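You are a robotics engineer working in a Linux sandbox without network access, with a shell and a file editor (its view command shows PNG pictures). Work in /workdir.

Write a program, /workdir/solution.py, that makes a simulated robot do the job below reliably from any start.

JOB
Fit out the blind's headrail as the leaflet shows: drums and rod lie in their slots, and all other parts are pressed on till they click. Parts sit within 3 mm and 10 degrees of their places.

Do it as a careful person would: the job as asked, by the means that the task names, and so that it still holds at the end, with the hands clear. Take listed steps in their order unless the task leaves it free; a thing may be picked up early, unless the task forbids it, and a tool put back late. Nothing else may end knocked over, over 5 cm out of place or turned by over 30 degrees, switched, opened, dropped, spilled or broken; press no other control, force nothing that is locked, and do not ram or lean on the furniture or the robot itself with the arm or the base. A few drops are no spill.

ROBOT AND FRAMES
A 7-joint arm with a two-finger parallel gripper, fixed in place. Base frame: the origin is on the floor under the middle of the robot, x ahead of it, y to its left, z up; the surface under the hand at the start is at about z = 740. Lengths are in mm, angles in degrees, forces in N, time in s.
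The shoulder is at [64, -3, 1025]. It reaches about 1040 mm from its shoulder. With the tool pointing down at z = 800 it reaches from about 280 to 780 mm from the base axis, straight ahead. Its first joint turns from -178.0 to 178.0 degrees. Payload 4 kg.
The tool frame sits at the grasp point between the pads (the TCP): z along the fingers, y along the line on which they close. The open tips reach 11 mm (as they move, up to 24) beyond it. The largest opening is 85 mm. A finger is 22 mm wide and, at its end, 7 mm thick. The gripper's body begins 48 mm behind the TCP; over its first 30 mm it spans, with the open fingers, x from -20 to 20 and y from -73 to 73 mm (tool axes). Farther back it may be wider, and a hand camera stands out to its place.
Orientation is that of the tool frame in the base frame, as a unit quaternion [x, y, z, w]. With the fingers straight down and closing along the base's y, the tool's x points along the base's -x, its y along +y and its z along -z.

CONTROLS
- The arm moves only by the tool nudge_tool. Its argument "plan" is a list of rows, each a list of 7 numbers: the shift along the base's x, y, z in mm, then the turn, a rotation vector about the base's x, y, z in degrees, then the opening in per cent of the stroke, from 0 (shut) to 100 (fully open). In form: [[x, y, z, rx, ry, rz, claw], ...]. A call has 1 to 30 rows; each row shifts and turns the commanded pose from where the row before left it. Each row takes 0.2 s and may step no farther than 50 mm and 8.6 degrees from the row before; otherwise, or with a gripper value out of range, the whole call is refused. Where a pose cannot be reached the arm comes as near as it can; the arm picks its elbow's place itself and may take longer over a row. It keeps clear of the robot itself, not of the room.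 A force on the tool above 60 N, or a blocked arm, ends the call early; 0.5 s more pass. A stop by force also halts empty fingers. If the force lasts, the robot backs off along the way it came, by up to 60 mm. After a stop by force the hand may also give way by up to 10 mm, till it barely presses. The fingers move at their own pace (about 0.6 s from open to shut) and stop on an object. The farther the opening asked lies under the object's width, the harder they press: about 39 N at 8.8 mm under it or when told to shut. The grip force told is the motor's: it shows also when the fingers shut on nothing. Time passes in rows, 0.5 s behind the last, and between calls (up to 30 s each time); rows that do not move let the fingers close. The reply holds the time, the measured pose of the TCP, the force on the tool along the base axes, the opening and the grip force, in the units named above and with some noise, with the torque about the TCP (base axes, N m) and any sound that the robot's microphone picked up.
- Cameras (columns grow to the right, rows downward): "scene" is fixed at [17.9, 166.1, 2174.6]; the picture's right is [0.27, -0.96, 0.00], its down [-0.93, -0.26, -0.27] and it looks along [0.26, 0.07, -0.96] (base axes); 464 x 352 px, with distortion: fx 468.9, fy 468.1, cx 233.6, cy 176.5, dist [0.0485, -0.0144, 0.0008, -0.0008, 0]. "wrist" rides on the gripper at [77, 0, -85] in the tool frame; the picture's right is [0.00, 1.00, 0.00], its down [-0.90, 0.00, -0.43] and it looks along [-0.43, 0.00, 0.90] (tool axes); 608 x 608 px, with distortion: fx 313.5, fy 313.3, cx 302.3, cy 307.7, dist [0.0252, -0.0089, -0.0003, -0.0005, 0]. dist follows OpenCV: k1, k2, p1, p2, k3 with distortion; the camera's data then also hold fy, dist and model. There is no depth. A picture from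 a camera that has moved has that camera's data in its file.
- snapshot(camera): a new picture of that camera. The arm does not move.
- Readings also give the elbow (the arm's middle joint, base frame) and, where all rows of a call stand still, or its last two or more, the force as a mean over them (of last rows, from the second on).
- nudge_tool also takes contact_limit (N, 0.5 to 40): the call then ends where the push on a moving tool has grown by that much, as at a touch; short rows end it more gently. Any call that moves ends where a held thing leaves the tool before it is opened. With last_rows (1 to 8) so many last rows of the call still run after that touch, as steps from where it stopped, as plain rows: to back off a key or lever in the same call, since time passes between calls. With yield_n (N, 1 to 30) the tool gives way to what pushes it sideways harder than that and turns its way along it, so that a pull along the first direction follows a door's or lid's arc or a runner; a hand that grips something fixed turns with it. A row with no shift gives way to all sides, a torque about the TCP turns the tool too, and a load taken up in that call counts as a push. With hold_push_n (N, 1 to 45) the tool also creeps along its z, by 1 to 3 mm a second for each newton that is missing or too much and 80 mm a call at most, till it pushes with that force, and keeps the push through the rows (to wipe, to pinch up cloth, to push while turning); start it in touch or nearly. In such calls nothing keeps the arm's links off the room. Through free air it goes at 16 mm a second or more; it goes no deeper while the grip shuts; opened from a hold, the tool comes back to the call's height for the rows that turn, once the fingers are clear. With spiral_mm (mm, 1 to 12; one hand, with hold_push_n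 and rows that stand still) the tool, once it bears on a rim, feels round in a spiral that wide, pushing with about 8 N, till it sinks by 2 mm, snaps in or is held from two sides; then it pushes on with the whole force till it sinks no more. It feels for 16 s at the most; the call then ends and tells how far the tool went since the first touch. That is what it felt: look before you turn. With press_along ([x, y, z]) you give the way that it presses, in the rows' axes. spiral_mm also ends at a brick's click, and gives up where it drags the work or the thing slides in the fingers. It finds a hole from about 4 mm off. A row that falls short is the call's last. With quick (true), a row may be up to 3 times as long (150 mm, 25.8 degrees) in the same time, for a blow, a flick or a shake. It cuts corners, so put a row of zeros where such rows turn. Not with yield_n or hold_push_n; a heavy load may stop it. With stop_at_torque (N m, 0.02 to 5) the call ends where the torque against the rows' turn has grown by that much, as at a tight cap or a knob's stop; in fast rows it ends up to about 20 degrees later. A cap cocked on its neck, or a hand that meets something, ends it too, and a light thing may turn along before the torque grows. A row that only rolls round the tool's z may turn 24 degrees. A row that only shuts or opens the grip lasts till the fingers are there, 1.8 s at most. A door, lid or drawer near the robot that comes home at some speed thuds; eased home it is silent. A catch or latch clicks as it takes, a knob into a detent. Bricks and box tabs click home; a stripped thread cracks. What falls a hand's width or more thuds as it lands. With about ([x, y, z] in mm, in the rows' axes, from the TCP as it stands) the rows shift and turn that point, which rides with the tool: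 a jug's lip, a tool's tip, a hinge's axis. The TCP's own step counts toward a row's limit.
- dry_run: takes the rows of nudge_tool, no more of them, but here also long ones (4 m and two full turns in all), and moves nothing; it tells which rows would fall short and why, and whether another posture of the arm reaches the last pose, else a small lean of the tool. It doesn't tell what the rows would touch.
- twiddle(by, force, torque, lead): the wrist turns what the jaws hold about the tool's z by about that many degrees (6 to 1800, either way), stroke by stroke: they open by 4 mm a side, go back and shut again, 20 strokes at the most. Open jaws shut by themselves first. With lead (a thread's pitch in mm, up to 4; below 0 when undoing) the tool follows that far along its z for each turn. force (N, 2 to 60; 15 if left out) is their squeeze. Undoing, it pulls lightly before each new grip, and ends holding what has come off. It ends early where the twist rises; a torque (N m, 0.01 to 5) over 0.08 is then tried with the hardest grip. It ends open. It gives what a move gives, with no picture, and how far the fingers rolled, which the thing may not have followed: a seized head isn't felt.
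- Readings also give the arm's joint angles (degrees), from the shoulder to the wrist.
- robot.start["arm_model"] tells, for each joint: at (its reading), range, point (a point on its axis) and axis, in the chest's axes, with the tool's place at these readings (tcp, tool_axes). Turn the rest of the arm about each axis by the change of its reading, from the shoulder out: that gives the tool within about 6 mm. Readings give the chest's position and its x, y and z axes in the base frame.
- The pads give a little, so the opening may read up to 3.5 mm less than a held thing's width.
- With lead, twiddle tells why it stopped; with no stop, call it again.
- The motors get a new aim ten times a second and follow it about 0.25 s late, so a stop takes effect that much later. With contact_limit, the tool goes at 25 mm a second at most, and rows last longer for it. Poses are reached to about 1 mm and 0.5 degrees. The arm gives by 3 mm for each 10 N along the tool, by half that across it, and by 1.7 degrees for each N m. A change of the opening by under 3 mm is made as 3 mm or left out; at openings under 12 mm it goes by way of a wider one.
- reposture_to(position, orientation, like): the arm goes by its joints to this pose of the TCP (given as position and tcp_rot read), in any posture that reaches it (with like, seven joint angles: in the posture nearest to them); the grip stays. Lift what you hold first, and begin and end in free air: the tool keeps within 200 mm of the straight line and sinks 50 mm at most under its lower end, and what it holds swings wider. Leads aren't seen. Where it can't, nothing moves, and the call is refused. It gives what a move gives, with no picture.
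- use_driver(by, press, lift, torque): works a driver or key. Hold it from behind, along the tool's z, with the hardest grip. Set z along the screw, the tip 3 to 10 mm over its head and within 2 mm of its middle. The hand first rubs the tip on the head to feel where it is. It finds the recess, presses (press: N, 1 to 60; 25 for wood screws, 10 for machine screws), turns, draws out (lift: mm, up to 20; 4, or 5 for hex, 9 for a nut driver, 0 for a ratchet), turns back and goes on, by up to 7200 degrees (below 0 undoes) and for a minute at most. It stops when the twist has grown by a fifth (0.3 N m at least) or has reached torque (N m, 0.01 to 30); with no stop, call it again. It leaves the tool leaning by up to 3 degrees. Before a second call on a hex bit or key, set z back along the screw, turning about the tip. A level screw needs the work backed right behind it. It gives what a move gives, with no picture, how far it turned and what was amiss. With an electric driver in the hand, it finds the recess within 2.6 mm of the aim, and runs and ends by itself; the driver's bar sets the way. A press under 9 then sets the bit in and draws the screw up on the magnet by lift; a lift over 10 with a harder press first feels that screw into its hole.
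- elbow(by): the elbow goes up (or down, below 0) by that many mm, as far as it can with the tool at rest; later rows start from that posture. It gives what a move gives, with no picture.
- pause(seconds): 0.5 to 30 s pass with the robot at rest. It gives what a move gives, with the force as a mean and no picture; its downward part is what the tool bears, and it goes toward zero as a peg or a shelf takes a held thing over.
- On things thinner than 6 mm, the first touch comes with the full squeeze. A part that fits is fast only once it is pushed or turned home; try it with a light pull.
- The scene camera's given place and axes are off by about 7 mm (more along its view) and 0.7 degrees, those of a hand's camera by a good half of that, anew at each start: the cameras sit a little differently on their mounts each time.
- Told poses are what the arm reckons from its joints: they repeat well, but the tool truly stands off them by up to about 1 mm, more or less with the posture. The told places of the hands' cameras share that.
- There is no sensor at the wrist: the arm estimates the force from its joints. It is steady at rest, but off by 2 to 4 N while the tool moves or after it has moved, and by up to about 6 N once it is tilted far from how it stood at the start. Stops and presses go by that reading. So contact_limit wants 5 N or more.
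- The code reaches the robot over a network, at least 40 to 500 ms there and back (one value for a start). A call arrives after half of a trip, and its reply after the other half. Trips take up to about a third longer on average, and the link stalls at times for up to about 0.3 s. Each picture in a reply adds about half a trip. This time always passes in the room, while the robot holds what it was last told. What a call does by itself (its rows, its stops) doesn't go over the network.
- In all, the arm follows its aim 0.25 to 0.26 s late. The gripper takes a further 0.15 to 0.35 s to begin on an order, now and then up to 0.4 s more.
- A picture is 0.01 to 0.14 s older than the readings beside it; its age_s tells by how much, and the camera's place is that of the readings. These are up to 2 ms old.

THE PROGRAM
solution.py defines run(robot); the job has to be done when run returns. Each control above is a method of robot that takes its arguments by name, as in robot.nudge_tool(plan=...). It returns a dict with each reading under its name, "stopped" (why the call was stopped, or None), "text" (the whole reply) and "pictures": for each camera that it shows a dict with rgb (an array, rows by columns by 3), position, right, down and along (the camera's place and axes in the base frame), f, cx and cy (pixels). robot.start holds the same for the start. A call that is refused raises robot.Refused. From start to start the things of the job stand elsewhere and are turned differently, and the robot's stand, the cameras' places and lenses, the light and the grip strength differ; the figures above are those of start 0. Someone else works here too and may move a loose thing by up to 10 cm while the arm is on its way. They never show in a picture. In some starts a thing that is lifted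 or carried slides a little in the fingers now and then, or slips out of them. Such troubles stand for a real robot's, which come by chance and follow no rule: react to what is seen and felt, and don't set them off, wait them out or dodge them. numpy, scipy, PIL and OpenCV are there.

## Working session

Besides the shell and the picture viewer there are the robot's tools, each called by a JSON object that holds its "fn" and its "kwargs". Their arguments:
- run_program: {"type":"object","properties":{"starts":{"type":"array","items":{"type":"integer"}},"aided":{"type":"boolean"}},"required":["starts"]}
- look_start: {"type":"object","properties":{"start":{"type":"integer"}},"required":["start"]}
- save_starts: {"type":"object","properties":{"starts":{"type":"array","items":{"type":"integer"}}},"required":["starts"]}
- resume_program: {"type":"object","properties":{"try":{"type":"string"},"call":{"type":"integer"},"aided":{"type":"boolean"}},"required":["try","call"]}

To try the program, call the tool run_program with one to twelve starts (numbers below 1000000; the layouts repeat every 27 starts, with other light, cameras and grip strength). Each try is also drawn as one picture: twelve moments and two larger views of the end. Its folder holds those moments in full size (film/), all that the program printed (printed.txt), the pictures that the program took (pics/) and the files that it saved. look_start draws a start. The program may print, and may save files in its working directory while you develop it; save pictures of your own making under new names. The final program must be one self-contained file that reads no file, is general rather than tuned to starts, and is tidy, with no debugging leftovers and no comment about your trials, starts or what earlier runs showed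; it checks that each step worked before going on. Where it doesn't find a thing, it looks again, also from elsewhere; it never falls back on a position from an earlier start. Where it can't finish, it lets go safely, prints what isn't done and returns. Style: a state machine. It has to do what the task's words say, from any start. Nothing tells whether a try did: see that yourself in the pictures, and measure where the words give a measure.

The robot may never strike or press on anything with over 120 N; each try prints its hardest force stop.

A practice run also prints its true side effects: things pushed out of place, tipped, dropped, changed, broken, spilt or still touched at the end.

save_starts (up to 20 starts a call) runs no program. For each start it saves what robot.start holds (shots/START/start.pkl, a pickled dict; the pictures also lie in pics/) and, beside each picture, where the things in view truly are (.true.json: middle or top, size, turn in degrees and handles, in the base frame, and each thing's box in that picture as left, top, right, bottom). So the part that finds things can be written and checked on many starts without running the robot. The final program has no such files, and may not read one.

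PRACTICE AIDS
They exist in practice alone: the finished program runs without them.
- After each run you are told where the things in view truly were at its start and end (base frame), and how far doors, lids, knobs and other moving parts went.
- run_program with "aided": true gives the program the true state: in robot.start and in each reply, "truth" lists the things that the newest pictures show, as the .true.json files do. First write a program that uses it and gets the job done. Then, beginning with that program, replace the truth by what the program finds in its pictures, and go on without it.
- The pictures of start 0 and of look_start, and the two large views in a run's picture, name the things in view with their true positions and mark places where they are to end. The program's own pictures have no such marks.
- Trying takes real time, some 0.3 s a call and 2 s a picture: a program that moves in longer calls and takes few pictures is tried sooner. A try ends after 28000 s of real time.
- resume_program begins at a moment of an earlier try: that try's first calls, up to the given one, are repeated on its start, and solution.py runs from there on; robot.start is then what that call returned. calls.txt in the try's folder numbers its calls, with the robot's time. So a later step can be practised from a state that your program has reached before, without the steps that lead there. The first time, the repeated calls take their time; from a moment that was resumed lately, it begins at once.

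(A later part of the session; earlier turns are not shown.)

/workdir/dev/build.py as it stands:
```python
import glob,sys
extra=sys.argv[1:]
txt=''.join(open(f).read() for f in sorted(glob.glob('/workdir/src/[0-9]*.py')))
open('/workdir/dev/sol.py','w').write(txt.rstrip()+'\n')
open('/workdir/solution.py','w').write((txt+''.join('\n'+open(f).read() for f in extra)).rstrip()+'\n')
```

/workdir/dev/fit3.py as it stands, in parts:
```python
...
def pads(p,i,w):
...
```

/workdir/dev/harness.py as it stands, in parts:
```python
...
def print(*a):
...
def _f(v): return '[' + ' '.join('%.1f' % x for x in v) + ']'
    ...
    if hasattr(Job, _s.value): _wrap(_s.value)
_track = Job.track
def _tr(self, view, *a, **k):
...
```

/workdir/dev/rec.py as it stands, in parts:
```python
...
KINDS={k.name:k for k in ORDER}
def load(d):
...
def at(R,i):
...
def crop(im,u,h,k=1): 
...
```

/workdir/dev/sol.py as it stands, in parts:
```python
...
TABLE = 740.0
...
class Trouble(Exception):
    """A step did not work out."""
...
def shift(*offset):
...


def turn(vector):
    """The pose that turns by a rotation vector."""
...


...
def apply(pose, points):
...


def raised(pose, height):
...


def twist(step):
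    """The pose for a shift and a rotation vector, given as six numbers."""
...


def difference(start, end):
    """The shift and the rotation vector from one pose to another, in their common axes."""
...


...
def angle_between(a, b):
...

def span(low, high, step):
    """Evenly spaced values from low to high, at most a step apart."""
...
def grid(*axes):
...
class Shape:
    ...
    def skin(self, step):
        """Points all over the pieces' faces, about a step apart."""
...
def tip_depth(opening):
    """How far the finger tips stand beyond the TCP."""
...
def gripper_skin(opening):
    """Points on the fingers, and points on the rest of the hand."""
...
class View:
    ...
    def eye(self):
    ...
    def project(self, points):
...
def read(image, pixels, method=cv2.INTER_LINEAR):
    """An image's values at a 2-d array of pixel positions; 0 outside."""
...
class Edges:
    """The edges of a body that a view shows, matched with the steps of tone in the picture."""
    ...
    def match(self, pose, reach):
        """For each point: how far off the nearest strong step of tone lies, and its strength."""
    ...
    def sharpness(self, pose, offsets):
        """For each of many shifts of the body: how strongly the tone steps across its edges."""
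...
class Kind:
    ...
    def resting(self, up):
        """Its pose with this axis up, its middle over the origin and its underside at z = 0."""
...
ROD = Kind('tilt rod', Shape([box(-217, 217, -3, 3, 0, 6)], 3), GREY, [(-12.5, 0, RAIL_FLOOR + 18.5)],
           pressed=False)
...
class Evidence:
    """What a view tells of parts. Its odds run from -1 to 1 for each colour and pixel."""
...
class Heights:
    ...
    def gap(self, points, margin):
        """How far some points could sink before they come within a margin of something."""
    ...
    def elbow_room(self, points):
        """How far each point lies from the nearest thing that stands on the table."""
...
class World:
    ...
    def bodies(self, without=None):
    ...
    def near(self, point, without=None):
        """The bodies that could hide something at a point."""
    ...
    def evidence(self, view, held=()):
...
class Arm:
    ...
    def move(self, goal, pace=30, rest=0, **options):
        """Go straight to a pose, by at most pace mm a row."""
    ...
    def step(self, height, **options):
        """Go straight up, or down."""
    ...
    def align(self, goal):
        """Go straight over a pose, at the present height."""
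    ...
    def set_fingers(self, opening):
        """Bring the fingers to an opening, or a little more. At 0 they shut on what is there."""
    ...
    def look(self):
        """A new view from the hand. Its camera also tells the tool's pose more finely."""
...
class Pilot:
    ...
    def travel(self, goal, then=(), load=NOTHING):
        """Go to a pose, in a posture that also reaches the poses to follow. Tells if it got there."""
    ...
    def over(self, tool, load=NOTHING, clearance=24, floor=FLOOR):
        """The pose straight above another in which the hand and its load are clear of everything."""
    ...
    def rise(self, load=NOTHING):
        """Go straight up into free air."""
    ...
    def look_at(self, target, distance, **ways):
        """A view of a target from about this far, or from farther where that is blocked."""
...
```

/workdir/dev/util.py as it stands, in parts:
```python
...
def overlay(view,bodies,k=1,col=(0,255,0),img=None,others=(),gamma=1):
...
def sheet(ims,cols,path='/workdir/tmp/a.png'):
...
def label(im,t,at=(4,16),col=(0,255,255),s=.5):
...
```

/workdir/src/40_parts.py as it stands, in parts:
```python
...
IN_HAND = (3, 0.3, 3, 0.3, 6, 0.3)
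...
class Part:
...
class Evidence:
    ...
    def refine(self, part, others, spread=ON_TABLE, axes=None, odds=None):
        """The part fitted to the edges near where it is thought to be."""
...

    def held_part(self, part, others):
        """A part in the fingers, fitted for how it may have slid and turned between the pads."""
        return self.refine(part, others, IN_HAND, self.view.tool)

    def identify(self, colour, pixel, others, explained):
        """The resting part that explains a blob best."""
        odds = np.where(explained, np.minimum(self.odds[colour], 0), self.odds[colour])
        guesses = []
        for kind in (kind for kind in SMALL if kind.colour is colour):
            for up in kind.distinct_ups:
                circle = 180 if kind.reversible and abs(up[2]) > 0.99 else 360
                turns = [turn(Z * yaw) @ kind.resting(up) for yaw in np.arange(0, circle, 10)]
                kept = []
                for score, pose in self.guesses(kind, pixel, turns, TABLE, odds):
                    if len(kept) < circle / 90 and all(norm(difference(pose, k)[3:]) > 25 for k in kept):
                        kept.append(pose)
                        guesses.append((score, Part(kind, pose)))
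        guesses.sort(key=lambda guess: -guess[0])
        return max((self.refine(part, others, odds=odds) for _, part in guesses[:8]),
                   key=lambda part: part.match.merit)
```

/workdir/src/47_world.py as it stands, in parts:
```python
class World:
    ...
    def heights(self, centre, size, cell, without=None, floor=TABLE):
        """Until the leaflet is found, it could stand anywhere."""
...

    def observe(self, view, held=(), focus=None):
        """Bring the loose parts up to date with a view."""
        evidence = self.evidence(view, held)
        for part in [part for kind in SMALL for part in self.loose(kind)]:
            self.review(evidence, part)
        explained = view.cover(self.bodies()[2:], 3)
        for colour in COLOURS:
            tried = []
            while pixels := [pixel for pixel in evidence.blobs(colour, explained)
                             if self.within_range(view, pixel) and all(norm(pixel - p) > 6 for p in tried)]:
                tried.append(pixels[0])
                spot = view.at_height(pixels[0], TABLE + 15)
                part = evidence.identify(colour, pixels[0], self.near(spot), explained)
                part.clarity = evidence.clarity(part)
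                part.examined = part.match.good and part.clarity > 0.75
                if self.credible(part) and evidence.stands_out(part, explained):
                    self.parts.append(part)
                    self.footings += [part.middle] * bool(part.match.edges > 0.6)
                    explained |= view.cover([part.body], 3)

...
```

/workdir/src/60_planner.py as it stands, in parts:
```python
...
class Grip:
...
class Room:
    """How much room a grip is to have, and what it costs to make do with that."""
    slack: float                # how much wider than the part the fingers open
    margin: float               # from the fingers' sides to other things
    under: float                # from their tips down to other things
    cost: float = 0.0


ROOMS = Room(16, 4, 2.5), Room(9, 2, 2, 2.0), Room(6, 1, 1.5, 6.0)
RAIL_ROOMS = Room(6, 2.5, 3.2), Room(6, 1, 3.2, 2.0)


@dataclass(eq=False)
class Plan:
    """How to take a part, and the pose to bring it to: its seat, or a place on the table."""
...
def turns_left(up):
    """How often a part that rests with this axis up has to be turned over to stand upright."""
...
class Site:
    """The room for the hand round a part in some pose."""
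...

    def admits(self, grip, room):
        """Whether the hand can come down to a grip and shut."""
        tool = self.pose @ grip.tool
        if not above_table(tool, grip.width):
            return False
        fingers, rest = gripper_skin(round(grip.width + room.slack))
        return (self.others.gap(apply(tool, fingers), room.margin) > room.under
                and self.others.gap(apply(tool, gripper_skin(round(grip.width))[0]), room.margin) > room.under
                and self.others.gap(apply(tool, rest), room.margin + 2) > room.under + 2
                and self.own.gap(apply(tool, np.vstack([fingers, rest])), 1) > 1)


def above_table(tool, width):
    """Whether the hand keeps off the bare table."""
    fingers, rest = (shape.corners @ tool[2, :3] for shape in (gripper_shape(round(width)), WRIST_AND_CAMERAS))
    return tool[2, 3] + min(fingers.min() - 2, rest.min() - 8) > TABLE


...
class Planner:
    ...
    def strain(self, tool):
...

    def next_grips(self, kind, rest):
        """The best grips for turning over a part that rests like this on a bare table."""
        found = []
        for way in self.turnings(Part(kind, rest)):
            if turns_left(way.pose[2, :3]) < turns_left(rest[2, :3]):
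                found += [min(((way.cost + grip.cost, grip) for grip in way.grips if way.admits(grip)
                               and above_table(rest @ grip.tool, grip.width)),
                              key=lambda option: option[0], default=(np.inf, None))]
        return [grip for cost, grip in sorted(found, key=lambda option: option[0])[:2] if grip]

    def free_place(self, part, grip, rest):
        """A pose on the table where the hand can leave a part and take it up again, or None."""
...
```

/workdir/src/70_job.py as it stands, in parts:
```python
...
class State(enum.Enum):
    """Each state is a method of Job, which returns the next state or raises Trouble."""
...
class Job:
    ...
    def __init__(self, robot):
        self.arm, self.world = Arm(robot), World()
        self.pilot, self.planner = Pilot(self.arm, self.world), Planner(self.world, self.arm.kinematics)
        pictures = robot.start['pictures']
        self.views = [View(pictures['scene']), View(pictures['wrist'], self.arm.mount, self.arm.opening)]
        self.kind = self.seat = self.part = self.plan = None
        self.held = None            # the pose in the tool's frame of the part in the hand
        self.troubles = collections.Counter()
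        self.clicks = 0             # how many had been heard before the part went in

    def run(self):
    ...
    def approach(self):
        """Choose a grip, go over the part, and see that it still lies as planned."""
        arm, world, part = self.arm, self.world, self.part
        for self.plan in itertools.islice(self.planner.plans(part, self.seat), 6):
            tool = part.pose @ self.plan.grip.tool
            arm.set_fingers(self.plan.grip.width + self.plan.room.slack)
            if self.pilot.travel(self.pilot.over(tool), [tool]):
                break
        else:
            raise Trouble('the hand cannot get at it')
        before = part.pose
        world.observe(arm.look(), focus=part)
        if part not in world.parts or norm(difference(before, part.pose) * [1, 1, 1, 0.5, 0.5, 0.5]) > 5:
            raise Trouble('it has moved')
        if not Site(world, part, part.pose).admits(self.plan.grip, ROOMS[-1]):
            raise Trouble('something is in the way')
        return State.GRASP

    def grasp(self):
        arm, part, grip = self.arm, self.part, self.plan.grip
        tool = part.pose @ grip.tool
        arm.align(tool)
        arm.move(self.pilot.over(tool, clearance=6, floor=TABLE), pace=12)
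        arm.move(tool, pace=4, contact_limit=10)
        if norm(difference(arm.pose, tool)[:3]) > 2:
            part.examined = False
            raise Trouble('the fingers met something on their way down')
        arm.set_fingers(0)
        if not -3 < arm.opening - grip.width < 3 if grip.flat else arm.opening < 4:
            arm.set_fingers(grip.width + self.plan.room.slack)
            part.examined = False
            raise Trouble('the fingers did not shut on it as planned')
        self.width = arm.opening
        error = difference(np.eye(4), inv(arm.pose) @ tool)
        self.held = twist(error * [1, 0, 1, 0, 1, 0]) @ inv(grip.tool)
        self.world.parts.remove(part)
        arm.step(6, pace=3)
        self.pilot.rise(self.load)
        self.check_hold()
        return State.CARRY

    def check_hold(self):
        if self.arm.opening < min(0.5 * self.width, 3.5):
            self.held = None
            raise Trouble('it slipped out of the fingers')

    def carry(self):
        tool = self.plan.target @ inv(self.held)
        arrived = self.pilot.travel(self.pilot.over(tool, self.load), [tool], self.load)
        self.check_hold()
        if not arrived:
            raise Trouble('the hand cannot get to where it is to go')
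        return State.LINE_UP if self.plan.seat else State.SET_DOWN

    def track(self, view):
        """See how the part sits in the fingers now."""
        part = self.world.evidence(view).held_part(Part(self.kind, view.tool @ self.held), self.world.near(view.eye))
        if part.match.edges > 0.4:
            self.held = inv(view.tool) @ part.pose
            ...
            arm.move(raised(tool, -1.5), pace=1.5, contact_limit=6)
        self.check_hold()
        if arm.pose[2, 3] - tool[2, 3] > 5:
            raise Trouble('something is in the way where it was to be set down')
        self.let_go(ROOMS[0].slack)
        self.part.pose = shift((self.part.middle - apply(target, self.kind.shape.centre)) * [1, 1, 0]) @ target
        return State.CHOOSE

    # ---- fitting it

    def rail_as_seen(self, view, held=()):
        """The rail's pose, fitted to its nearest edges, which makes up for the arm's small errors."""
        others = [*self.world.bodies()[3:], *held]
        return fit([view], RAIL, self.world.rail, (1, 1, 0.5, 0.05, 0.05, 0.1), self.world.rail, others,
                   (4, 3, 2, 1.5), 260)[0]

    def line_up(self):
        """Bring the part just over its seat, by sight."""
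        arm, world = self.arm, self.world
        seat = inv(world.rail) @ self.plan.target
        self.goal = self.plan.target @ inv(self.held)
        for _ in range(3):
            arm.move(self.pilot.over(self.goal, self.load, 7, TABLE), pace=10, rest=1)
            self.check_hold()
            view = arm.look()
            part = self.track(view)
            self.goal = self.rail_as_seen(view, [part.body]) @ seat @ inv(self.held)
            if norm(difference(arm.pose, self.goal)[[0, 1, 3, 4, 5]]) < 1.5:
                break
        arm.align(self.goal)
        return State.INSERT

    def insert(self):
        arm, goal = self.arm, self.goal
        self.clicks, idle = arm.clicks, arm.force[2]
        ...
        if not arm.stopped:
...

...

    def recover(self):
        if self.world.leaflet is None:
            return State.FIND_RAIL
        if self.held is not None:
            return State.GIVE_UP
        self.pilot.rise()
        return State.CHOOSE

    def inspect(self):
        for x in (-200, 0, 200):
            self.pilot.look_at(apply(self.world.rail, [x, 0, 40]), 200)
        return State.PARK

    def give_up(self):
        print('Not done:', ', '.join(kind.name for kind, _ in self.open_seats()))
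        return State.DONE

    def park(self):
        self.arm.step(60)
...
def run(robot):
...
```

```bash
cd /workdir; tail -32 runs/013_start0/log.txt; grep -n -A32 "^APPROACH" runs/010_start0/log.txt | head -48
```

```text
  cpu 22
CHOOSE t=46  
EXAMINE t=46 drum cradle (-155, 0, 18)
    19 repo -> [253.8 361.4 851.6] F[2.6 1.5 0.7] o85.3 
    pic 9
CHOOSE t=71 drum cradle (-155, 0, 18)
APPROACH t=71 drum cradle (-155, 0, 18)
    21 [0.0 0.0 0.0 0.0 0.0 0.0] c59 -> [253.7 361.6 851.6] F[2.5 1.4 0.7] o49.9 
    22 [21.8 41.7 -16.8 -0.0 0.0 -6.8] c59 -> [275.4 402.5 834.0] F[-0.4 0.0 0.5] o50.5 
    pic 10
  plan seat axis [-1.0 -0.0 0.0] lean 0>0 tip [0.0 8.0 10.6] w34.0 slack 16 flat edges 0.77
GRASP t=78 drum cradle (-155, 0, 18)
    24 [-0.1 -0.3 0.0 -0.0 0.0 -0.0] c59 -> [275.2 402.9 834.5] F[1.1 0.7 1.1] o49.9 
    25 [0.0 0.0 -38.0 -0.0 0.0 0.0] c59 -> [274.7 402.2 796.3] F[1.4 0.4 0.1] o49.9 
    26 [0.0 0.0 -23.2 -0.0 0.0 0.0] c59 -> [274.9 402.4 773.3] F[2.1 -0.1 0.8] o49.9 
    27 [0.0 0.0 0.0 0.0 0.0 0.0] c0 -> [274.9 402.5 773.7] F[1.9 -0.3 2.3] o33.9 
    28 [0.0 0.0 6.0 0.0 0.0 0.0] c0 -> [274.7 402.2 777.9] F[1.1 -0.5 -2.6] o33.9 
    29 [0.0 0.0 74.9 0.0 0.0 0.0] c0 -> [274.9 403.3 853.9] F[2.4 0.7 -1.9] o33.9 
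CARRY t=90 drum cradle (-155, 0, 18)
    30 [85.7 -5.1 -0.1 0.1 0.0 -10.7] c0 -> [360.8 397.3 854.4] F[-0.4 -0.1 0.0] o33.9 
LINE_UP t=92 drum cradle (-155, 0, 18)
    31 [0.0 -0.0 -17.0 0.0 -0.0 0.0] c0 -> [360.0 398.0 837.5] F[0.7 0.9 -0.1] o33.9 
    pic 11
  track [0.1 -0.1 2.1 0.0 -1.9 -0.0] edges 0.27 colour 0.61
  rail [0.3 -0.0 -0.7 -0.0 -0.0 -0.0]
    33 [0.2 -0.2 0.0 -0.0 0.0 -0.0] c0 -> [360.0 398.1 837.5] F[0.6 1.1 -0.1] o33.9 
INSERT t=94 drum cradle (-155, 0, 18)
    34 [0.0 0.0 -32.5 -0.0 -0.0 0.0] c0 -> [360.1 397.4 823.2] F[-0.2 0.5 0.7] o33.9 stopped in row 7: the force on the tool changed by as much as was asked; the commanded pos
drum cradle: it does not go in
RECOVER t=96 drum cradle (-155, 0, 18)
GIVE_UP t=96 drum cradle (-155, 0, 18)
Not done: drum cradle, drum cradle, drum cradle, tilt gear, cord lock, ladder drum, ladder drum, ladder drum, tilt rod, drum clip, drum clip, drum clip, end brace, end brace, valance hook, valance hook, valance hook
27:APPROACH t=73 drum cradle (-155, 0, 18)
28-    21 [0.0 0.0 0.0 0.0 0.0 0.0] c59 -> [253.5 360.9 851.3] F[0.7 2.5 -0.8] o49.9 
29-    22 [21.5 42.2 -16.7 -0.1 0.1 -6.9] c59 -> [275.2 402.6 834.1] F[-0.9 -0.9 0.9] o49.9 
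30-    pic 10
31-  plan seat axis [-1.0 -0.0 0.0] lean 0>0 tip [0.0 8.0 10.6] w34.0 slack 16 flat edges 0.77
32-GRASP t=82 drum cradle (-155, 0, 18)
33-    24 [-0.2 0.1 0.0 0.3 -0.3 0.2] c59 -> [274.6 403.6 834.3] F[0.6 0.8 0.4] o50.5 
34-    25 [0.3 0.0 -33.6 0.1 -0.1 0.2] c59 -> [274.8 402.6 801.0] F[1.0 0.0 0.4] o49.9 
35-    26 [0.1 1.0 -27.6 -0.1 0.4 -0.4] c59 -> [275.4 403.6 773.5] F[1.7 -0.4 1.4] o49.9 
36-    27 [0.0 0.0 0.0 0.0 0.0 0.0] c0 -> [274.9 403.8 773.6] F[0.4 0.1 0.2] o33.9 
37-    28 [0.0 0.0 6.0 0.0 0.0 0.0] c0 -> [274.9 403.9 779.8] F[0.1 0.1 -0.5] o33.9 
38-    29 [0.0 0.0 74.4 0.0 0.0 0.0] c0 -> [275.1 403.8 853.7] F[1.6 0.2 -1.4] o33.9 
39-CARRY t=93 drum cradle (-155, 0, 18)
40-    30 [85.9 -5.9 0.4 -0.1 -0.2 -10.4] c0 -> [360.1 397.9 853.6] F[1.0 0.0 -1.4] o33.9 
41-LINE_UP t=95 drum cradle (-155, 0, 18)
42-    31 [0.9 0.0 -16.5 0.2 0.1 0.2] c0 -> [361.6 397.5 837.1] F[-0.6 -0.5 0.5] o33.9 
43-    pic 11
44-  track [-0.5 -0.1 -0.6 0.2 -0.1 -0.0] edges 0.77 colour 0.79
45-  rail [0.4 0.1 -0.4 -0.0 -0.0 -0.0]
46-    33 [0.1 0.7 0.0 -0.2 -0.3 -0.4] c0 -> [362.1 398.8 837.3] F[1.4 -0.8 -1.0] o33.9 
47-INSERT t=97 drum cradle (-155, 0, 18)
48-    34 [-0.4 -0.7 -33.0 0.2 0.1 0.1] c0 -> [362.1 397.0 803.6] F[0.6 1.1 1.2] o33.9 
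49-    35 [-0.4 1.1 -14.3 -0.4 -0.1 0.1] c0 -> [362.2 398.4 792.8] F[0.4 -0.7 2.2] o33.9 stopped in row 10: the force on the tool changed by as much as was asked; the commanded po
50-    36 [0.0 0.0 -2.0 0.0 0.0 0.0] c0 -> [362.3 398.6 792.7] F[0.0 -1.2 5.5] o33.9 
51-    37 [0.0 0.0 -2.0 0.0 0.0 0.0] c0 -> [362.3 398.8 792.7] F[-0.7 -2.2 9.2] o33.9 
52-    38 [0.0 0.0 -2.0 0.0 0.0 0.0] c0 -> [362.3 398.9 792.6] F[-1.4 -3.3 12.9] o33.9 
53-    39 [0.0 0.0 -2.0 0.0 0.0 0.0] c0 -> [362.3 398.9 792.5] F[-2.3 -3.0 16.2] o33.9 
54-    40 [0.0 0.0 -2.0 0.0 0.0 0.0] c0 -> [361.9 398.3 791.4] F[-3.3 -3.9 17.9] o33.9  heard: snap
55-    41 [0.0 0.0 8.6 0.0 0.0 0.0] c0 -> [361.9 398.4 791.4] F[0.0 -0.0 1.4] o33.9 
56-    42 [0.0 0.0 0.0 0.0 0.0 0.0] c47 -> [361.9 398.3 791.4] F[-0.1 -0.0 0.4] o40.0 
57-    43 [0.0 0.0 10.0 0.0 0.0 0.0] c47 -> [361.8 398.3 801.2] F[0.8 -0.2 -1.4] o40.0 
58-    44 [0.0 0.0 41.5 0.0 0.0 0.0] c47 -> [362.3 397.8 843.4] F[2.1 -0.3 -1.0] o40.0 
59-VERIFY t=115 drum cradle (-155, 0, 18)
--
68:APPROACH t=117 drum cradle (0, 0, 18)
69-    48 [0.0 0.0 0.0 0.0 0.0 0.0] c59 -> [410.1 502.4 850.4] F[0.5 0.1 0.6] o49.9 
70-    49 repo -> [442.9 547.2 834.7] F[-0.1 -0.3 0.0] o49.9 
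71-    pic 14
72-  plan seat axis [1.0 0.0 0.0] lean 0>0 tip [0.0 0.0 12.1] w34.0 slack 16 flat edges 0.82
73-GRASP t=128 drum cradle (0, 0, 18)
74-    51 [0.2 -0.1 0.0 0.2 0.1 0.1] c59 -> [443.0 546.9 834.6] F[0.7 0.1 -0.2] o49.9 
75-    52 [0.1 0.4 -32.0 -0.4 0.0 0.1] c59 -> [442.9 547.9 802.6] F[1.4 -0.4 1.3] o49.9 
76-    53 [0.2 -0.6 -27.7 0.0 0.1 -0.4] c59 -> [442.8 547.0 773.6] F[1.3 1.2 2.7] o49.9 
77-    54 [0.0 0.0 0.0 0.0 0.0 0.0] c0 -> [442.8 546.6 774.7] F[1.1 1.2 2.4] o33.9 
78-    55 [0.0 0.0 6.0 0.0 0.0 0.0] c0 -> [443.2 547.1 780.6] F[0.0 0.2 -1.4] o33.9 
79-    56 [0.0 0.0 68.2 0.0 0.0 0.0] c0 -> [443.5 546.7 849.5] F[1.1 -1.2 0.2] o33.9 
80-CARRY t=137 drum cradle (0, 0, 18)
81-    57 repo -> [476.6 293.3 854.4] F[0.9 -0.4 0.4] o33.9 
```

```bash
cd /workdir; cat > dev/show.py <<'EOF'
# show.py run pic [pic...] : whole pictures with the model's bodies drawn in
from rec import *
R=load(sys.argv[1]);ims=[]
for i in map(int,sys.argv[2:]):
    r,v,w=at(R,i)
    b=[p.body for p in w.parts]
    im=overlay(v,b,others=w.bodies(),gamma=.8)
    if r['held'] is not None: im=overlay(v,[(KINDS[r['kind']].shape,v.tool@r['held'])],col=(255,0,255),img=im)
    ims.append(label(im,f"{i} {r['state']} {r['kind']}"))
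sheet(ims,min(len(ims),3))
EOF
cd dev; python3 show.py 013 10 11
```

```text
(no output)
```

View /workdir/tmp/a.png

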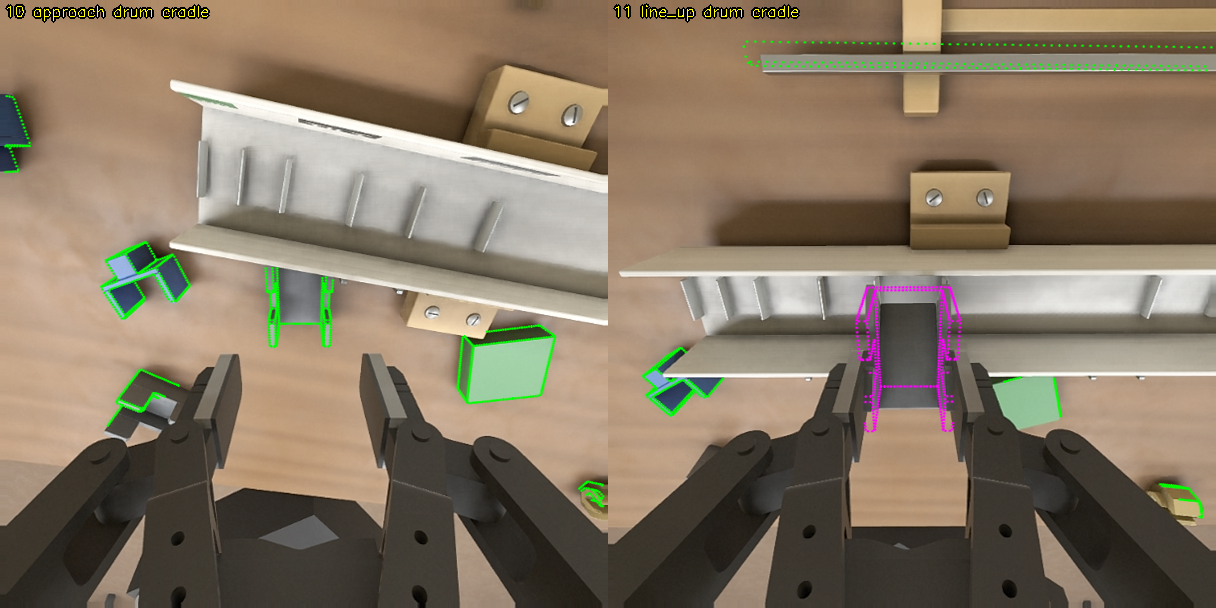

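```bash
cd /workdir; python3 - <<'EOF'
p='src/40_parts.py';s=open(p).read()
old=s[s.index("    def held_part(self"):s.index("    def identify(self")]
new='''    def held_part(self, part, others):
        """A part in the fingers, searched for how it may have slid and turned between the pads."""
        view, shape, tool = self.view, part.kind.shape, self.view.tool
        slides = grid(span(-16, 16, 0.8), [0], span(-14, 22, 2)) @ tool[:3, :3].T
        slides = slides @ turn(tool[:3, 1] * -25)[:3, :3].T
        guesses = []
        for angle in span(-36, 36, 3):
            pose = tool @ turn(Y * angle) @ inv(tool) @ part.pose
            edges = Edges(view, shape, pose)
            if len(edges):
                score = edges.sharpness(pose, slides)
                guesses += [(score[k], shift(slides[k]) @ pose) for k in np.argsort(score)[-3:]]
        poses = [part.pose]
        for _, pose in sorted(guesses, key=lambda guess: -guess[0]):
            if len(poses) < 7 and all(norm(difference(pose, other)) > 3.5 for other in poses):
                poses.append(pose)
        found = [self.refine(Part(part.kind, pose), others, IN_HAND, tool) for pose in poses]
        return max(found, key=lambda seen: seen.match.merit - norm(difference(seen.pose, part.pose)))

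'''
s=s.replace(old,new);open(p,'w').write(s)
EOF
python3 dev/build.py dev/harness.py; cd dev; cat > t19.py <<'EOF'
from rec import *
R=load(sys.argv[1]);ims=[]
for i,r in enumerate(R['rec']):
    if r['held'] is None or (len(sys.argv)>2 and str(i) not in sys.argv[2:]): continue
    r,v,w=at(R,i);k=KINDS[r['kind']];t=time.time()
    p=w.evidence(v).held_part(Part(k,v.tool@r['held']),w.near(v.eye))
    tr=[x for x in r['truth'] or [] if x['name']==k.name] if r['truth'] else []
    tm=min((np.array(x.get('middle'))for x in tr),key=lambda m:norm(m-p.middle)) if tr else None
    print(i,k.name,difference(r['held'],inv(v.tool)@p.pose),'%.0f %.2f %.2f'%(p.match.merit,p.match.edges,p.match.colour),'%.1fs'%(time.time()-t),'truth err',(p.middle-tm)@v.tool[:3,:3] if tr else '')
    ims.append(label(crop(overlay(v,[p.body],k=2,gamma=.7),v.project(p.middle)*2,200),i))
sheet(ims[:12],min(4,len(ims)))
EOF
python3 -c "
from rec import *
print(load('013')['rec'][11]['truth'][:2])"; python3 t19.py 013; python3 t19.py 010
```

```text
[{'name': 'ladder drum', 'centre': [387.0, 103.0, 753.0], 'size': [38.0, 27.0, 27.0], 'yaw': -54.0, 'tilt': 0, 'foot_top_z': [740.0, 767.0]}, {'name': 'ladder drum', 'centre': [517.0, 130.0, 753.0], 'size': [38.0, 27.0, 27.0], 'yaw': -147.0, 'tilt': 0, 'foot_top_z': [740.0, 767.0]}]Traceback (most recent call last):
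  File "/workdir/dev/t19.py", line 8, in <module>
    tm=min((np.array(x.get('middle'))for x in tr),key=lambda m:norm(m-p.middle)) if tr else None
       ~~~^^^^^^^^^^^^^^^^^^^^^^^^^^^^^^^^^^^^^^^^^^^^^^^^^^^^^^^^^^^^^^^^^^^^^^
  File "/workdir/dev/t19.py", line 8, in <lambda>
    tm=min((np.array(x.get('middle'))for x in tr),key=lambda m:norm(m-p.middle)) if tr else None
                                                                    ~^~~~~~~~~
TypeError: unsupported operand type(s) for -: 'NoneType' and 'float'
Traceback (most recent call last):
  File "/workdir/dev/t19.py", line 8, in <module>
    tm=min((np.array(x.get('middle'))for x in tr),key=lambda m:norm(m-p.middle)) if tr else None
       ~~~^^^^^^^^^^^^^^^^^^^^^^^^^^^^^^^^^^^^^^^^^^^^^^^^^^^^^^^^^^^^^^^^^^^^^^
  File "/workdir/dev/t19.py", line 8, in <lambda>
    tm=min((np.array(x.get('middle'))for x in tr),key=lambda m:norm(m-p.middle)) if tr else None
                                                                    ~^~~~~~~~~
TypeError: unsupported operand type(s) for -: 'NoneType' and 'float'
```

```bash
cd /workdir/dev; sed -i "s/x.get('middle')/x['centre']/" t19.py; python3 -c "
from rec import *
print([t for t in load('013')['rec'][11]['truth'] if 'cradle' in t['name']])"; python3 t19.py 010; python3 t19.py 013
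```

```text
[{'name': 'drum cradle', 'centre': [365.0, 402.0, 810.0], 'size': [34.0, 49.0, 30.0], 'yaw': -45.0, 'tilt': 41, 'foot_top_z': [782.0, 838.0]}, {'name': 'drum cradle', 'centre': [147.0, 392.0, 755.0], 'size': [34.0, 49.0, 30.0], 'yaw': -155.0, 'tilt': 0, 'foot_top_z': [740.0, 770.0]}, {'name': 'drum cradle', 'centre': [444.0, 547.0, 755.0], 'size': [34.0, 49.0, 30.0], 'yaw': -136.0, 'tilt': 0, 'foot_top_z': [740.0, 770.0]}]
11 drum cradle [-0.52 -0.13 -0.6   0.2  -0.23 -0.02] 563 0.78 0.79 0.8s truth err [ 0.32 -0.81 -0.41]
15 drum cradle [-0.47 -0.02 -0.52 -0.16 -0.39  0.19] 545 0.73 0.78 0.6s truth err [ 0.74 -0.6  -0.87]
19 drum cradle [-0.1  -0.   -0.66 -0.07 -0.14 -0.14] 509 0.75 0.68 0.6s truth err [-0.09 -0.61 -0.31]
11 drum cradle [ -2.33  -0.26  16.68   0.23 -19.27   0.05] 324 0.42 0.62 0.9s truth err [ 4.24 -0.7   8.83]
```

```bash
cd /workdir; python3 - <<'EOF'
p='src/40_parts.py';s=open(p).read()
s=s.replace('''        guesses = []
        for angle in span(-36, 36, 3):
            pose = tool @ turn(Y * angle) @ inv(tool) @ part.pose
''','''        pivot, guesses = tool @ shift(0, 0, tip_depth(view.opening) - 10), []
        for angle in span(-96, 96, 4):
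            pose = pivot @ turn(Y * angle) @ inv(pivot) @ part.pose
''')
s=s.replace("if len(poses) < 7 and all(norm(difference(pose, other)) > 3.5","if len(poses) < 9 and all(norm(difference(pose, other)) > 4.5")
s=s.replace("seen.match.merit - norm(difference(seen.pose, part.pose)))","seen.match.merit - 0.5 * norm(difference(seen.pose, part.pose)))")
open(p,'w').write(s)
EOF
python3 dev/build.py dev/harness.py; cd dev; python3 t19.py 010; python3 t19.py 013
```

```text
11 drum cradle [-0.5  -0.14 -0.58  0.2  -0.12 -0.02] 562 0.77 0.79 1.0s truth err [ 0.3  -0.81 -0.39]
15 drum cradle [-0.5  -0.03 -0.51 -0.14 -0.4   0.19] 545 0.73 0.78 0.8s truth err [ 0.72 -0.6  -0.86]
19 drum cradle [-0.1  -0.   -0.66 -0.07 -0.14 -0.14] 509 0.75 0.68 0.9s truth err [-0.09 -0.61 -0.31]
11 drum cradle [-11.61  -0.18   4.56   0.32 -40.95  -0.27] 671 0.80 0.85 1.1s truth err [-0.15 -0.63 -0.46]
```

View /workdir/tmp/a.png

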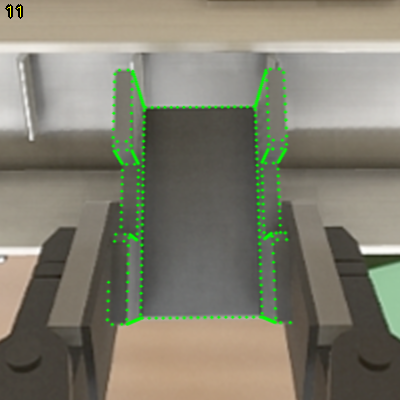

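```bash
cd /workdir; python3 - <<'EOF'
p='src/70_job.py';s=open(p).read()
a=s.index("    def grasp(self):");b=s.index("    # ---- fitting it")
s=s[:a]+'''    def grasp(self):
        arm, part, grip = self.arm, self.part, self.plan.grip
        tool = part.pose @ grip.tool
        arm.align(tool)
        arm.move(self.pilot.over(tool, clearance=6, floor=TABLE), pace=12)
        arm.move(tool, pace=4, contact_limit=10)
        if norm(difference(arm.pose, tool)[:3]) > 2:
            part.examined = False
            raise Trouble('the fingers met something on their way down')
        arm.set_fingers(0)
        if not -3 < arm.opening - grip.width < 3 if grip.flat else arm.opening < 4:
            arm.set_fingers(grip.width + self.plan.room.slack)
            part.examined = False
            raise Trouble('the fingers did not shut on it as planned')
        error = difference(np.eye(4), inv(arm.pose) @ tool)
        self.width, self.held = arm.opening, twist(error * [1, 0, 1, 0, 1, 0]) @ inv(grip.tool)
        self.world.parts.remove(part)
        arm.step(3, pace=1.5)
        arm.move(shift(self.planner.sidestep(part), 3) @ arm.aim, pace=2)
        self.pilot.rise(self.load)
        self.check_hold()
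        return State.CARRY

    def check_hold(self):
        if self.arm.stopped:
            self.arm.run([np.zeros(6)] * 4)
        if self.arm.opening < min(0.5 * self.width, 3.5):
            self.spill, self.held = apply(self.arm.pose @ self.held, self.kind.shape.centre), None
            raise Trouble('it slipped out of the fingers')

    def track(self):
        """See how the part sits in the fingers now. Returns the view."""
        self.check_hold()
        view = self.arm.look()
        evidence = self.world.evidence(view)
        seen = evidence.held_part(Part(self.kind, view.tool @ self.held), self.world.near(view.eye))
        if seen.match.edges > 0.45:
            self.held = inv(view.tool) @ seen.pose
        return view

    def grip_as_it_is(self):
        return Grip(inv(self.held), self.width, 0, self.plan.grip.flat)

    def carry(self):
        """Take the part over its target. If the grip no longer suits that, choose another."""
        for _ in range(4):
            tool = self.plan.target @ inv(self.held)
            arrived = self.pilot.travel(self.pilot.over(tool, self.load), [tool], self.load)
            self.check_hold()
            if not arrived:
                raise Trouble('the hand cannot get to where it is to go')
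            view = self.track()
            self.world.observe(view, [(self.kind.shape, view.tool @ self.held)])
            if not self.planner.still_suits(self.plan, self.grip_as_it_is()):
                self.plan_set_down()
            elif norm(difference(tool, self.plan.target @ inv(self.held))[3:]) < 15:
                return State.LINE_UP if self.plan.seat else State.SET_DOWN
        raise Trouble('it keeps moving in the fingers')

    def plan_set_down(self):
        self.plan = self.planner.set_down(Part(self.kind, self.arm.pose @ self.held), self.grip_as_it_is())
        if self.plan is None:
            raise Trouble('there is no place to set it down')

    def let_go(self, slack):
        """Open the fingers and go up. The part stays where it is."""
        self.check_hold()
        self.part = Part(self.kind, self.arm.pose @ self.held, self.part.match)
        self.world.parts.append(self.part)
        self.held = None
        self.arm.set_fingers(self.width + slack)
        self.arm.step(10, pace=4)
        self.pilot.rise()

    def set_down(self):
        arm, target = self.arm, self.plan.target
        tool = target @ inv(self.held)
        arm.align(tool)
        if arm.move(raised(tool, 6), pace=5, contact_limit=9):
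            arm.move(raised(tool, -1.5), pace=1.5, contact_limit=6)
        if arm.pose[2, 3] - tool[2, 3] > (4 if self.plan.grip.flat else 20):
            raise Trouble('it touched down too early')
        self.let_go(ROOMS[0].slack)
        self.part.pose = shift((self.part.middle - apply(target, self.kind.shape.centre)) * [1, 1, 0]) @ target
        self.world.observe(arm.look())
        return State.CHOOSE

'''+s[b:]
a=s.index("    def line_up(self):");b=s.index("    def insert(self):")
s=s[:a]+'''    def line_up(self):
        """Bring the part just over its seat, by sight."""
        arm, world = self.arm, self.world
        seat = inv(world.rail) @ self.plan.target
        self.goal = self.plan.target @ inv(self.held)
        for _ in range(3):
            arm.align(self.goal)
            arm.move(self.pilot.over(self.goal, self.load, 7, TABLE), pace=5, rest=1, contact_limit=10)
            view = self.track()
            if not self.planner.still_suits(self.plan, self.grip_as_it_is()):
                raise Trouble('it has moved in the fingers')
            self.goal = self.rail_as_seen(view, [(self.kind.shape, view.tool @ self.held)]) @ seat @ inv(self.held)
            if norm(difference(arm.pose, self.goal)[[0, 1, 3, 4, 5]]) < 1.5:
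                break
        arm.align(self.goal)
        return State.INSERT

'''+s[b:]
a=s.index("    def recover(self):");b=s.index("    def inspect(self):")
s=s[:a]+'''    def recover(self):
        if self.world.leaflet is None:
            return State.FIND_RAIL
        if self.held is not None:
            self.check_hold()
        self.pilot.rise(self.load)
        if self.held is not None:
            self.track()
            if self.plan is None or self.tries % 3 == 0 or not self.plan.seat:
                self.plan_set_down()
            return State.CARRY
        if self.spill is not None:
            spill, self.spill = self.spill, None
            view = self.pilot.look_at(np.r_[spill[:2], TABLE], 280)
            self.world.observe(view)
        return State.CHOOSE

'''+s[b:]
s=s.replace("self.kind = self.seat = self.part = self.plan = None","self.kind = self.seat = self.part = self.plan = self.goal = self.width = self.spill = None")
s=s.replace("world.observe(arm.look(), focus=part)","world.observe(arm.look())")
open(p,'w').write(s)

p='src/47_world.py';s=open(p).read()
s=s.replace("held=(), focus=None","held=()")
open(p,'w').write(s)

p='src/60_planner.py';s=open(p).read()
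s=s.replace('''    def next_grips(self''','''    def still_suits(self, plan, grip):
        """Whether a part that is held like this can go to the plan's target."""
        tool, site = plan.target @ grip.tool, Site(self.world, plan.part, plan.target)
        outline = apply(plan.target, plan.part.kind.shape.corners)
        if plan.seat:
            return tool[2, 2] < -0.8 and site.has_room(grip, RAIL_ROOMS[-1].tightened()) and self.strain(tool) < 2
        return (site.has_room(grip, ROOMS[0]) and self.strain(tool) < 2
                and (plan.part.kind is ROD or site.others.gap(outline, 8) > -2))

    def set_down(self, part, grip):
        """A plan for leaving a part that is in the fingers on the table, or None."""
        def cost(up):
            return 30 * turns_left(up) + angle_between(up, -grip.tool[:3, 2])

        for up in sorted(part.kind.ups, key=cost):
            rest = raised(part.kind.resting(up), TABLE)
            if above_table(rest @ grip.tool, grip.width) or part.kind is ROD:
                target = self.free_place(part, grip, rest)
                if target is not None:
                    return Plan(part, grip, ROOMS[0], target)
        return None

    def sidestep(self, part):
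        """The small level step that takes a part farthest from anything that it could catch on."""
        things = self.world.heights(part.middle, 160, 0.5, without=part)
        outline = apply(part.pose, part.kind.shape.skin(3))
        steps = grid((0, -2.5, 2.5), (0, -2.5, 2.5), [0])
        return steps[np.argmax([min(things.elbow_room(outline + step).min(), 4) for step in steps])][:2]

    def next_grips(self''')
old=s[s.index("    def admits(self, grip, room):"):s.index("def above_table")]
new='''    def has_room(self, grip, room):
        """Whether the hand keeps off other things, shut and open."""
        tool = self.pose @ grip.tool
        if not above_table(tool, grip.width):
            return False
        fingers, rest = gripper_skin(round(grip.width + room.slack))
        return (self.others.gap(apply(tool, fingers), room.margin) > room.under
                and self.others.gap(apply(tool, gripper_skin(round(grip.width))[0]), room.margin) > room.under
                and self.others.gap(apply(tool, rest), room.margin + 2) > room.under + 2)

    def admits(self, grip, room):
        """Whether the hand can come down to a grip and shut."""
        return self.has_room(grip, room) and self.own.gap(
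            apply(self.pose @ grip.tool, np.vstack(gripper_skin(round(grip.width + room.slack)))), 1) > 1


'''
s=s.replace(old,new)
s=s.replace('''    cost: float = 0.0


ROOMS''','''    cost: float = 0.0

    def tightened(self):
        return Room(self.slack - 1, self.margin / 2, self.under - 1.5)


ROOMS''')
open(p,'w').write(s)

p='dev/harness.py';s=open(p).read()
old=s[s.index("_track = Job.track"):s.index("_ras =")]
new='''_hp = Evidence.held_part
def _tr(self, part, *a, **k):
    p = _hp(self, part, *a, **k); T = inv(self.view.tool)
    print('  track', _f(difference(T @ part.pose, T @ p.pose)), 'edges %.2f colour %.2f' % (p.match.edges, p.match.colour)); return p
Evidence.held_part = _tr
'''
s=s.replace(old,new)
open(p,'w').write(s)
EOF
python3 dev/build.py dev/harness.py
```

```text
(no output)
```

{"fn": "run_program", "kwargs": {"starts": [0], "aided": true}}

```text
start 0: the program ran to its end; ended at 420 s after 252 calls; force stops 0; side effects: blind tilter is still touched; picture: runs/014_start0/film.png
truly, at the start (base frame, mm): ladder drum middle [387.0, 103.0, 753.0], turned -54.0 degrees; ladder drum middle [517.0, 130.0, 753.0], turned -147.0 degrees; ladder drum middle [738.0, 304.0, 753.0], turned 81.0 degrees; tilt rod middle [553.0, 369.0, 759.0], turned -45.0 degrees; drum cradle middle [280.0, 409.0, 755.0], turned -34.0 degrees; drum cradle middle [147.0, 392.0, 755.0], turned -155.0 degrees; drum cradle middle [444.0, 547.0, 755.0], turned -136.0 degrees; tilt gear middle [159.0, 664.0, 755.0], turned 150.0 degrees; cord lock middle [777.0, 169.0, 756.0], turned 140.0 degrees; drum clip middle [200.0, 563.0, 752.0], turned -122.0 degrees; drum clip middle [213.0, 468.0, 752.0], turned 74.0 degrees; drum clip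 middle [340.0, 616.0, 752.0], turned -71.0 degrees; end brace middle [501.0, 9.0, 747.0], turned -5.0 degrees; end brace middle [362.0, 287.0, 747.0], turned 64.0 degrees; valance hook middle [579.0, 80.0, 750.0], turned 173.0 degrees; valance hook middle [701.0, 15.0, 750.0], turned 161.0 degrees
truly, at the end (base frame, mm): ladder drum middle [517.0, 130.0, 753.0], turned -147.0 degrees; ladder drum middle [738.0, 304.0, 753.0], turned 81.0 degrees; tilt rod middle [553.0, 369.0, 759.0], turned -45.0 degrees; drum cradle middle [368.0, 403.0, 773.0], turned -45.0 degrees; drum cradle middle [587.0, 184.0, 773.0], turned 135.0 degrees; tilt gear middle [239.0, 361.0, 829.0], turned 5.0 degrees; cord lock middle [777.0, 169.0, 756.0], turned 140.0 degrees; drum clip middle [200.0, 563.0, 752.0], turned -122.0 degrees; drum clip middle [213.0, 468.0, 752.0], turned 74.0 degrees; drum clip middle [340.0, 616.0, 752.0], turned -71.0 degrees; end brace middle [501.0, 9.0, 747.0], turned -5.0 degrees; end brace middle [362.0, 287.0, 747.0], turned 64.0 degrees; valance hook middle [579.0, 80.0, 750.0], turned 173.0 degrees; valance hook middle [701.0, 15.0, 750.0], turned 161.0 degrees; valance hook middle [628.0, 26.0, 750.0], turned -167.0 degrees; leaflet middle [639.0, 582.0, 873.0], turned -52.0 degrees
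left 14 troubles 13 cpu 159
```

```bash
cd /workdir; cat > dev/lg.sh <<'EOF'
#!/bin/bash
# brief log: no call lines except stops / sounds
f=$(ls -d /workdir/runs/$1*/log.txt | head -1)
awk '/^    [0-9]+ /{ if ($0 ~ /heard|stopped|left/ && $0 !~ /changed by as much/) print; next } /^    pic/{printf "[p%s]", $2; next} /^CHOOSE|cpu/{next} {print}' $f | cut -c1-${2:-170}
EOF
chmod +x dev/lg.sh; dev/lg.sh 014 | head -90
```

```text
FIND_RAIL t=0  
[p0]SURVEY t=8  
[p1][p2][p3][p4][p5][p6][p7][p8]EXAMINE t=45 drum cradle (-155, 0, 18)
[p9]APPROACH t=74 drum cradle (-155, 0, 18)
[p10]  plan seat axis [-1.0 -0.0 0.0] lean 0>0 tip [0.0 8.0 10.6] w34.0 slack 16 flat edges 0.77
GRASP t=82 drum cradle (-155, 0, 18)
CARRY t=95 drum cradle (-155, 0, 18)
[p11]  track [0.3 -0.1 -0.4 0.1 0.0 0.1] edges 0.74 colour 0.77
LINE_UP t=96 drum cradle (-155, 0, 18)
[p12]  track [-0.0 -0.0 -0.0 0.0 0.1 0.0] edges 0.74 colour 0.73
  rail [0.5 0.2 -0.5 -0.0 -0.0 -0.0]
INSERT t=103 drum cradle (-155, 0, 18)
    44 [0.0 0.0 -2.0 0.0 0.0 0.0] c0 -> [361.0 397.5 791.0] F[-2.1 -4.5 19.1] o33.9  heard: snap
VERIFY t=122 drum cradle (-155, 0, 18)
[p13]  rail [0.2 0.2 -0.5 -0.0 0.0 0.0]
   verify drum cradle [-0.1  0.1  1.9 -1.   0.1  0.1] Match(merit=np.float64(510.60270550452157), edges=np.float64(0.7397915839014505), colour=np.float64(0.95653401332118
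EXAMINE t=122 drum cradle (0, 0, 18)
[p14]APPROACH t=124 drum cradle (0, 0, 18)
[p15]  plan seat axis [1.0 0.0 0.0] lean 0>0 tip [0.0 0.0 10.6] w34.0 slack 9 flat edges 0.80
GRASP t=136 drum cradle (0, 0, 18)
CARRY t=146 drum cradle (0, 0, 18)
[p16]  track [-0.0 -0.1 -0.5 0.0 -0.1 -0.2] edges 0.74 colour 0.67
LINE_UP t=151 drum cradle (0, 0, 18)
[p17]  track [-0.1 -0.0 0.1 0.0 -0.0 -0.0] edges 0.75 colour 0.70
  rail [-0.0 0.3 0.1 -0.0 -0.0 0.0]
INSERT t=157 drum cradle (0, 0, 18)
    75 [0.0 0.0 -2.0 0.0 0.0 0.0] c0 -> [477.1 294.3 791.5] F[-2.5 -3.2 17.7] o33.9  heard: snap
VERIFY t=176 drum cradle (0, 0, 18)
[p18]  rail [-0.1 0.3 0.1 -0.0 -0.0 0.0]
   verify drum cradle [ 0.7  0.   1.5 -1.1 -0.2  0.3] Match(merit=np.float64(491.89407627418217), edges=np.float64(0.7826975881133734), colour=np.float64(0.96107718558839
EXAMINE t=176 drum cradle (155, 0, 18)
[p19]drum cradle: it does not lie as it was seen before
RECOVER t=179 drum cradle (155, 0, 18)
EXAMINE t=183 drum cradle (155, 0, 18)
[p20]APPROACH t=189 drum cradle (155, 0, 18)
[p21]  plan seat axis [1.0 0.0 0.0] lean 0>0 tip [0.0 0.0 10.6] w34.0 slack 16 flat edges 0.78
GRASP t=198 drum cradle (155, 0, 18)
CARRY t=210 drum cradle (155, 0, 18)
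[p22]  track [0.0 -0.0 -0.6 -0.1 0.0 -0.2] edges 0.77 colour 0.67
LINE_UP t=214 drum cradle (155, 0, 18)
[p23]  track [-0.0 0.0 -0.0 0.0 -0.0 -0.1] edges 0.77 colour 0.65
  rail [0.8 0.0 -0.1 -0.0 -0.0 -0.0]
INSERT t=221 drum cradle (155, 0, 18)
    110 [0.0 0.0 -2.0 0.0 0.0 0.0] c0 -> [587.0 184.8 791.2] F[-5.2 -1.2 18.7] o33.9  heard: snap
VERIFY t=242 drum cradle (155, 0, 18)
[p24]  rail [0.5 0.1 -0.2 -0.0 -0.0 0.0]
   verify drum cradle [-0.   0.2  1.9 -1.2 -0.1  0.2] Match(merit=np.float64(480.2778169145315), edges=np.float64(0.7580703764872312), colour=np.float64(0.955506421627929
EXAMINE t=242 tilt gear (-222, 0, 18)
[p25]APPROACH t=246 tilt gear (-222, 0, 18)
[p26]  plan table axis [0.0 1.0 0.0] lean 25>65 tip [-9.0 0.0 16.0] w48.8 slack 16 flat edges 0.75
GRASP t=257 tilt gear (-222, 0, 18)
CARRY t=271 tilt gear (-222, 0, 18)
    REFUSED reposture_to it found no way there; nothing moved [58.0 732.9 969.4] [91.2 36.4 0.3 93.2 -75.0 -2.3 -32.6] from [69.8 39.2 -1.1 58.2 -27.0 71.9 -87.5]
    REFUSED reposture_to it found no way there; nothing moved [176.0 466.3 897.0] [105.3 34.6 0.0 116.6 -106.7 -52.7 4.2] from [91.0 36.4 -0.2 93.2 -72.7 -2.7 -35.0]
    REFUSED reposture_to it found no way there; nothing moved [176.0 466.3 897.0] [105.3 34.6 0.0 116.6 -106.7 -52.7 4.2] from [97.2 35.5 -1.6 104.9 -89.3 -28.4 -15.6]
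    REFUSED reposture_to it found no way there; nothing moved [176.0 466.3 897.0] [105.3 34.6 0.0 116.6 -106.7 -52.7 4.2] from [100.7 35.0 -1.3 111.1 -97.1 -40.6 -6.4]
    REFUSED reposture_to it found no way there; nothing moved [161.3 512.8 894.8] [103.0 34.8 -0.6 113.8 -101.9 -46.6 -1.1] from [100.7 35.0 -1.3 111.1 -97.1 -40.6 -6.4]
tilt gear: the hand cannot get to where it is to go
RECOVER t=282 tilt gear (-222, 0, 18)
[p27]  track [0.1 -0.1 0.1 0.0 0.2 0.2] edges 0.73 colour 0.54
CARRY t=283 tilt gear (-222, 0, 18)
    REFUSED reposture_to it found no way there; nothing moved [241.9 396.6 835.9] [48.3 32.2 -0.1 114.8 -43.0 36.7 -49.5] from [100.7 35.0 -1.4 111.0 -97.1 -40.6 -6.3]
    REFUSED reposture_to it found no way there; nothing moved [216.4 558.9 857.4] [74.5 33.6 -0.8 112.9 -70.0 -1.9 -27.9] from [100.7 35.0 -1.4 111.0 -97.1 -40.6 -6.3]
[p28]  track [-0.1 -0.0 -0.1 0.1 -0.3 0.1] edges 0.74 colour 0.65
[p29]  track [-0.0 -0.0 0.0 0.1 -0.0 0.1] edges 0.74 colour 0.65
[p30]  track [0.0 -0.0 -0.0 0.0 -0.0 0.0] edges 0.74 colour 0.65
[p31]  track [-0.0 0.0 0.0 -0.0 0.0 -0.0] edges 0.74 colour 0.65
tilt gear: it keeps moving in the fingers
RECOVER t=300 tilt gear (-222, 0, 18)
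[p32]  track [-0.0 -0.0 -0.0 0.0 -0.0 -0.0] edges 0.73 colour 0.65
CARRY t=302 tilt gear (-222, 0, 18)
[p33]  track [0.0 -0.0 -0.0 0.0 0.0 0.0] edges 0.73 colour 0.65
[p34]  track [-0.0 -0.0 0.0 -0.0 -0.0 -0.0] edges 0.74 colour 0.65
[p35]  track [0.0 0.0 -0.0 -0.0 -0.0 0.0] edges 0.74 colour 0.66
[p36]  track [-0.0 -0.0 0.0 0.0 -0.0 0.0] edges 0.73 colour 0.65
tilt gear: it keeps moving in the fingers
RECOVER t=312 tilt gear (-222, 0, 18)
[p37]  track [0.0 0.0 -0.0 -0.0 0.0 -0.0] edges 0.74 colour 0.65
CARRY t=315 tilt gear (-222, 0, 18)
[p38]  track [-0.0 0.0 0.0 0.0 -0.0 0.0] edges 0.73 colour 0.65
[p39]  track [0.0 -0.0 -0.0 -0.0 0.0 -0.0] edges 0.74 colour 0.65
[p40]  track [0.0 -0.0 -0.0 -0.0 0.0 -0.0] edges 0.74 colour 0.65
[p41]  track [-0.0 0.0 0.0 -0.0 -0.0 -0.0] edges 0.74 colour 0.65
tilt gear: it keeps moving in the fingers
RECOVER t=324 tilt gear (-222, 0, 18)
[p42]  track [0.0 -0.0 -0.0 0.0 0.0 -0.0] edges 0.74 colour 0.65
CARRY t=327 tilt gear (-222, 0, 18)
[p43]  track [-0.0 0.0 0.0 -0.0 -0.0 -0.0] edges 0.74 colour 0.65
[p44]  track [0.0 0.0 -0.0 -0.0 0.0 -0.0] edges 0.74 colour 0.65
[p45]  track [-0.0 -0.0 -0.0 0.0 -0.0 0.0] edges 0.73 colour 0.65
```

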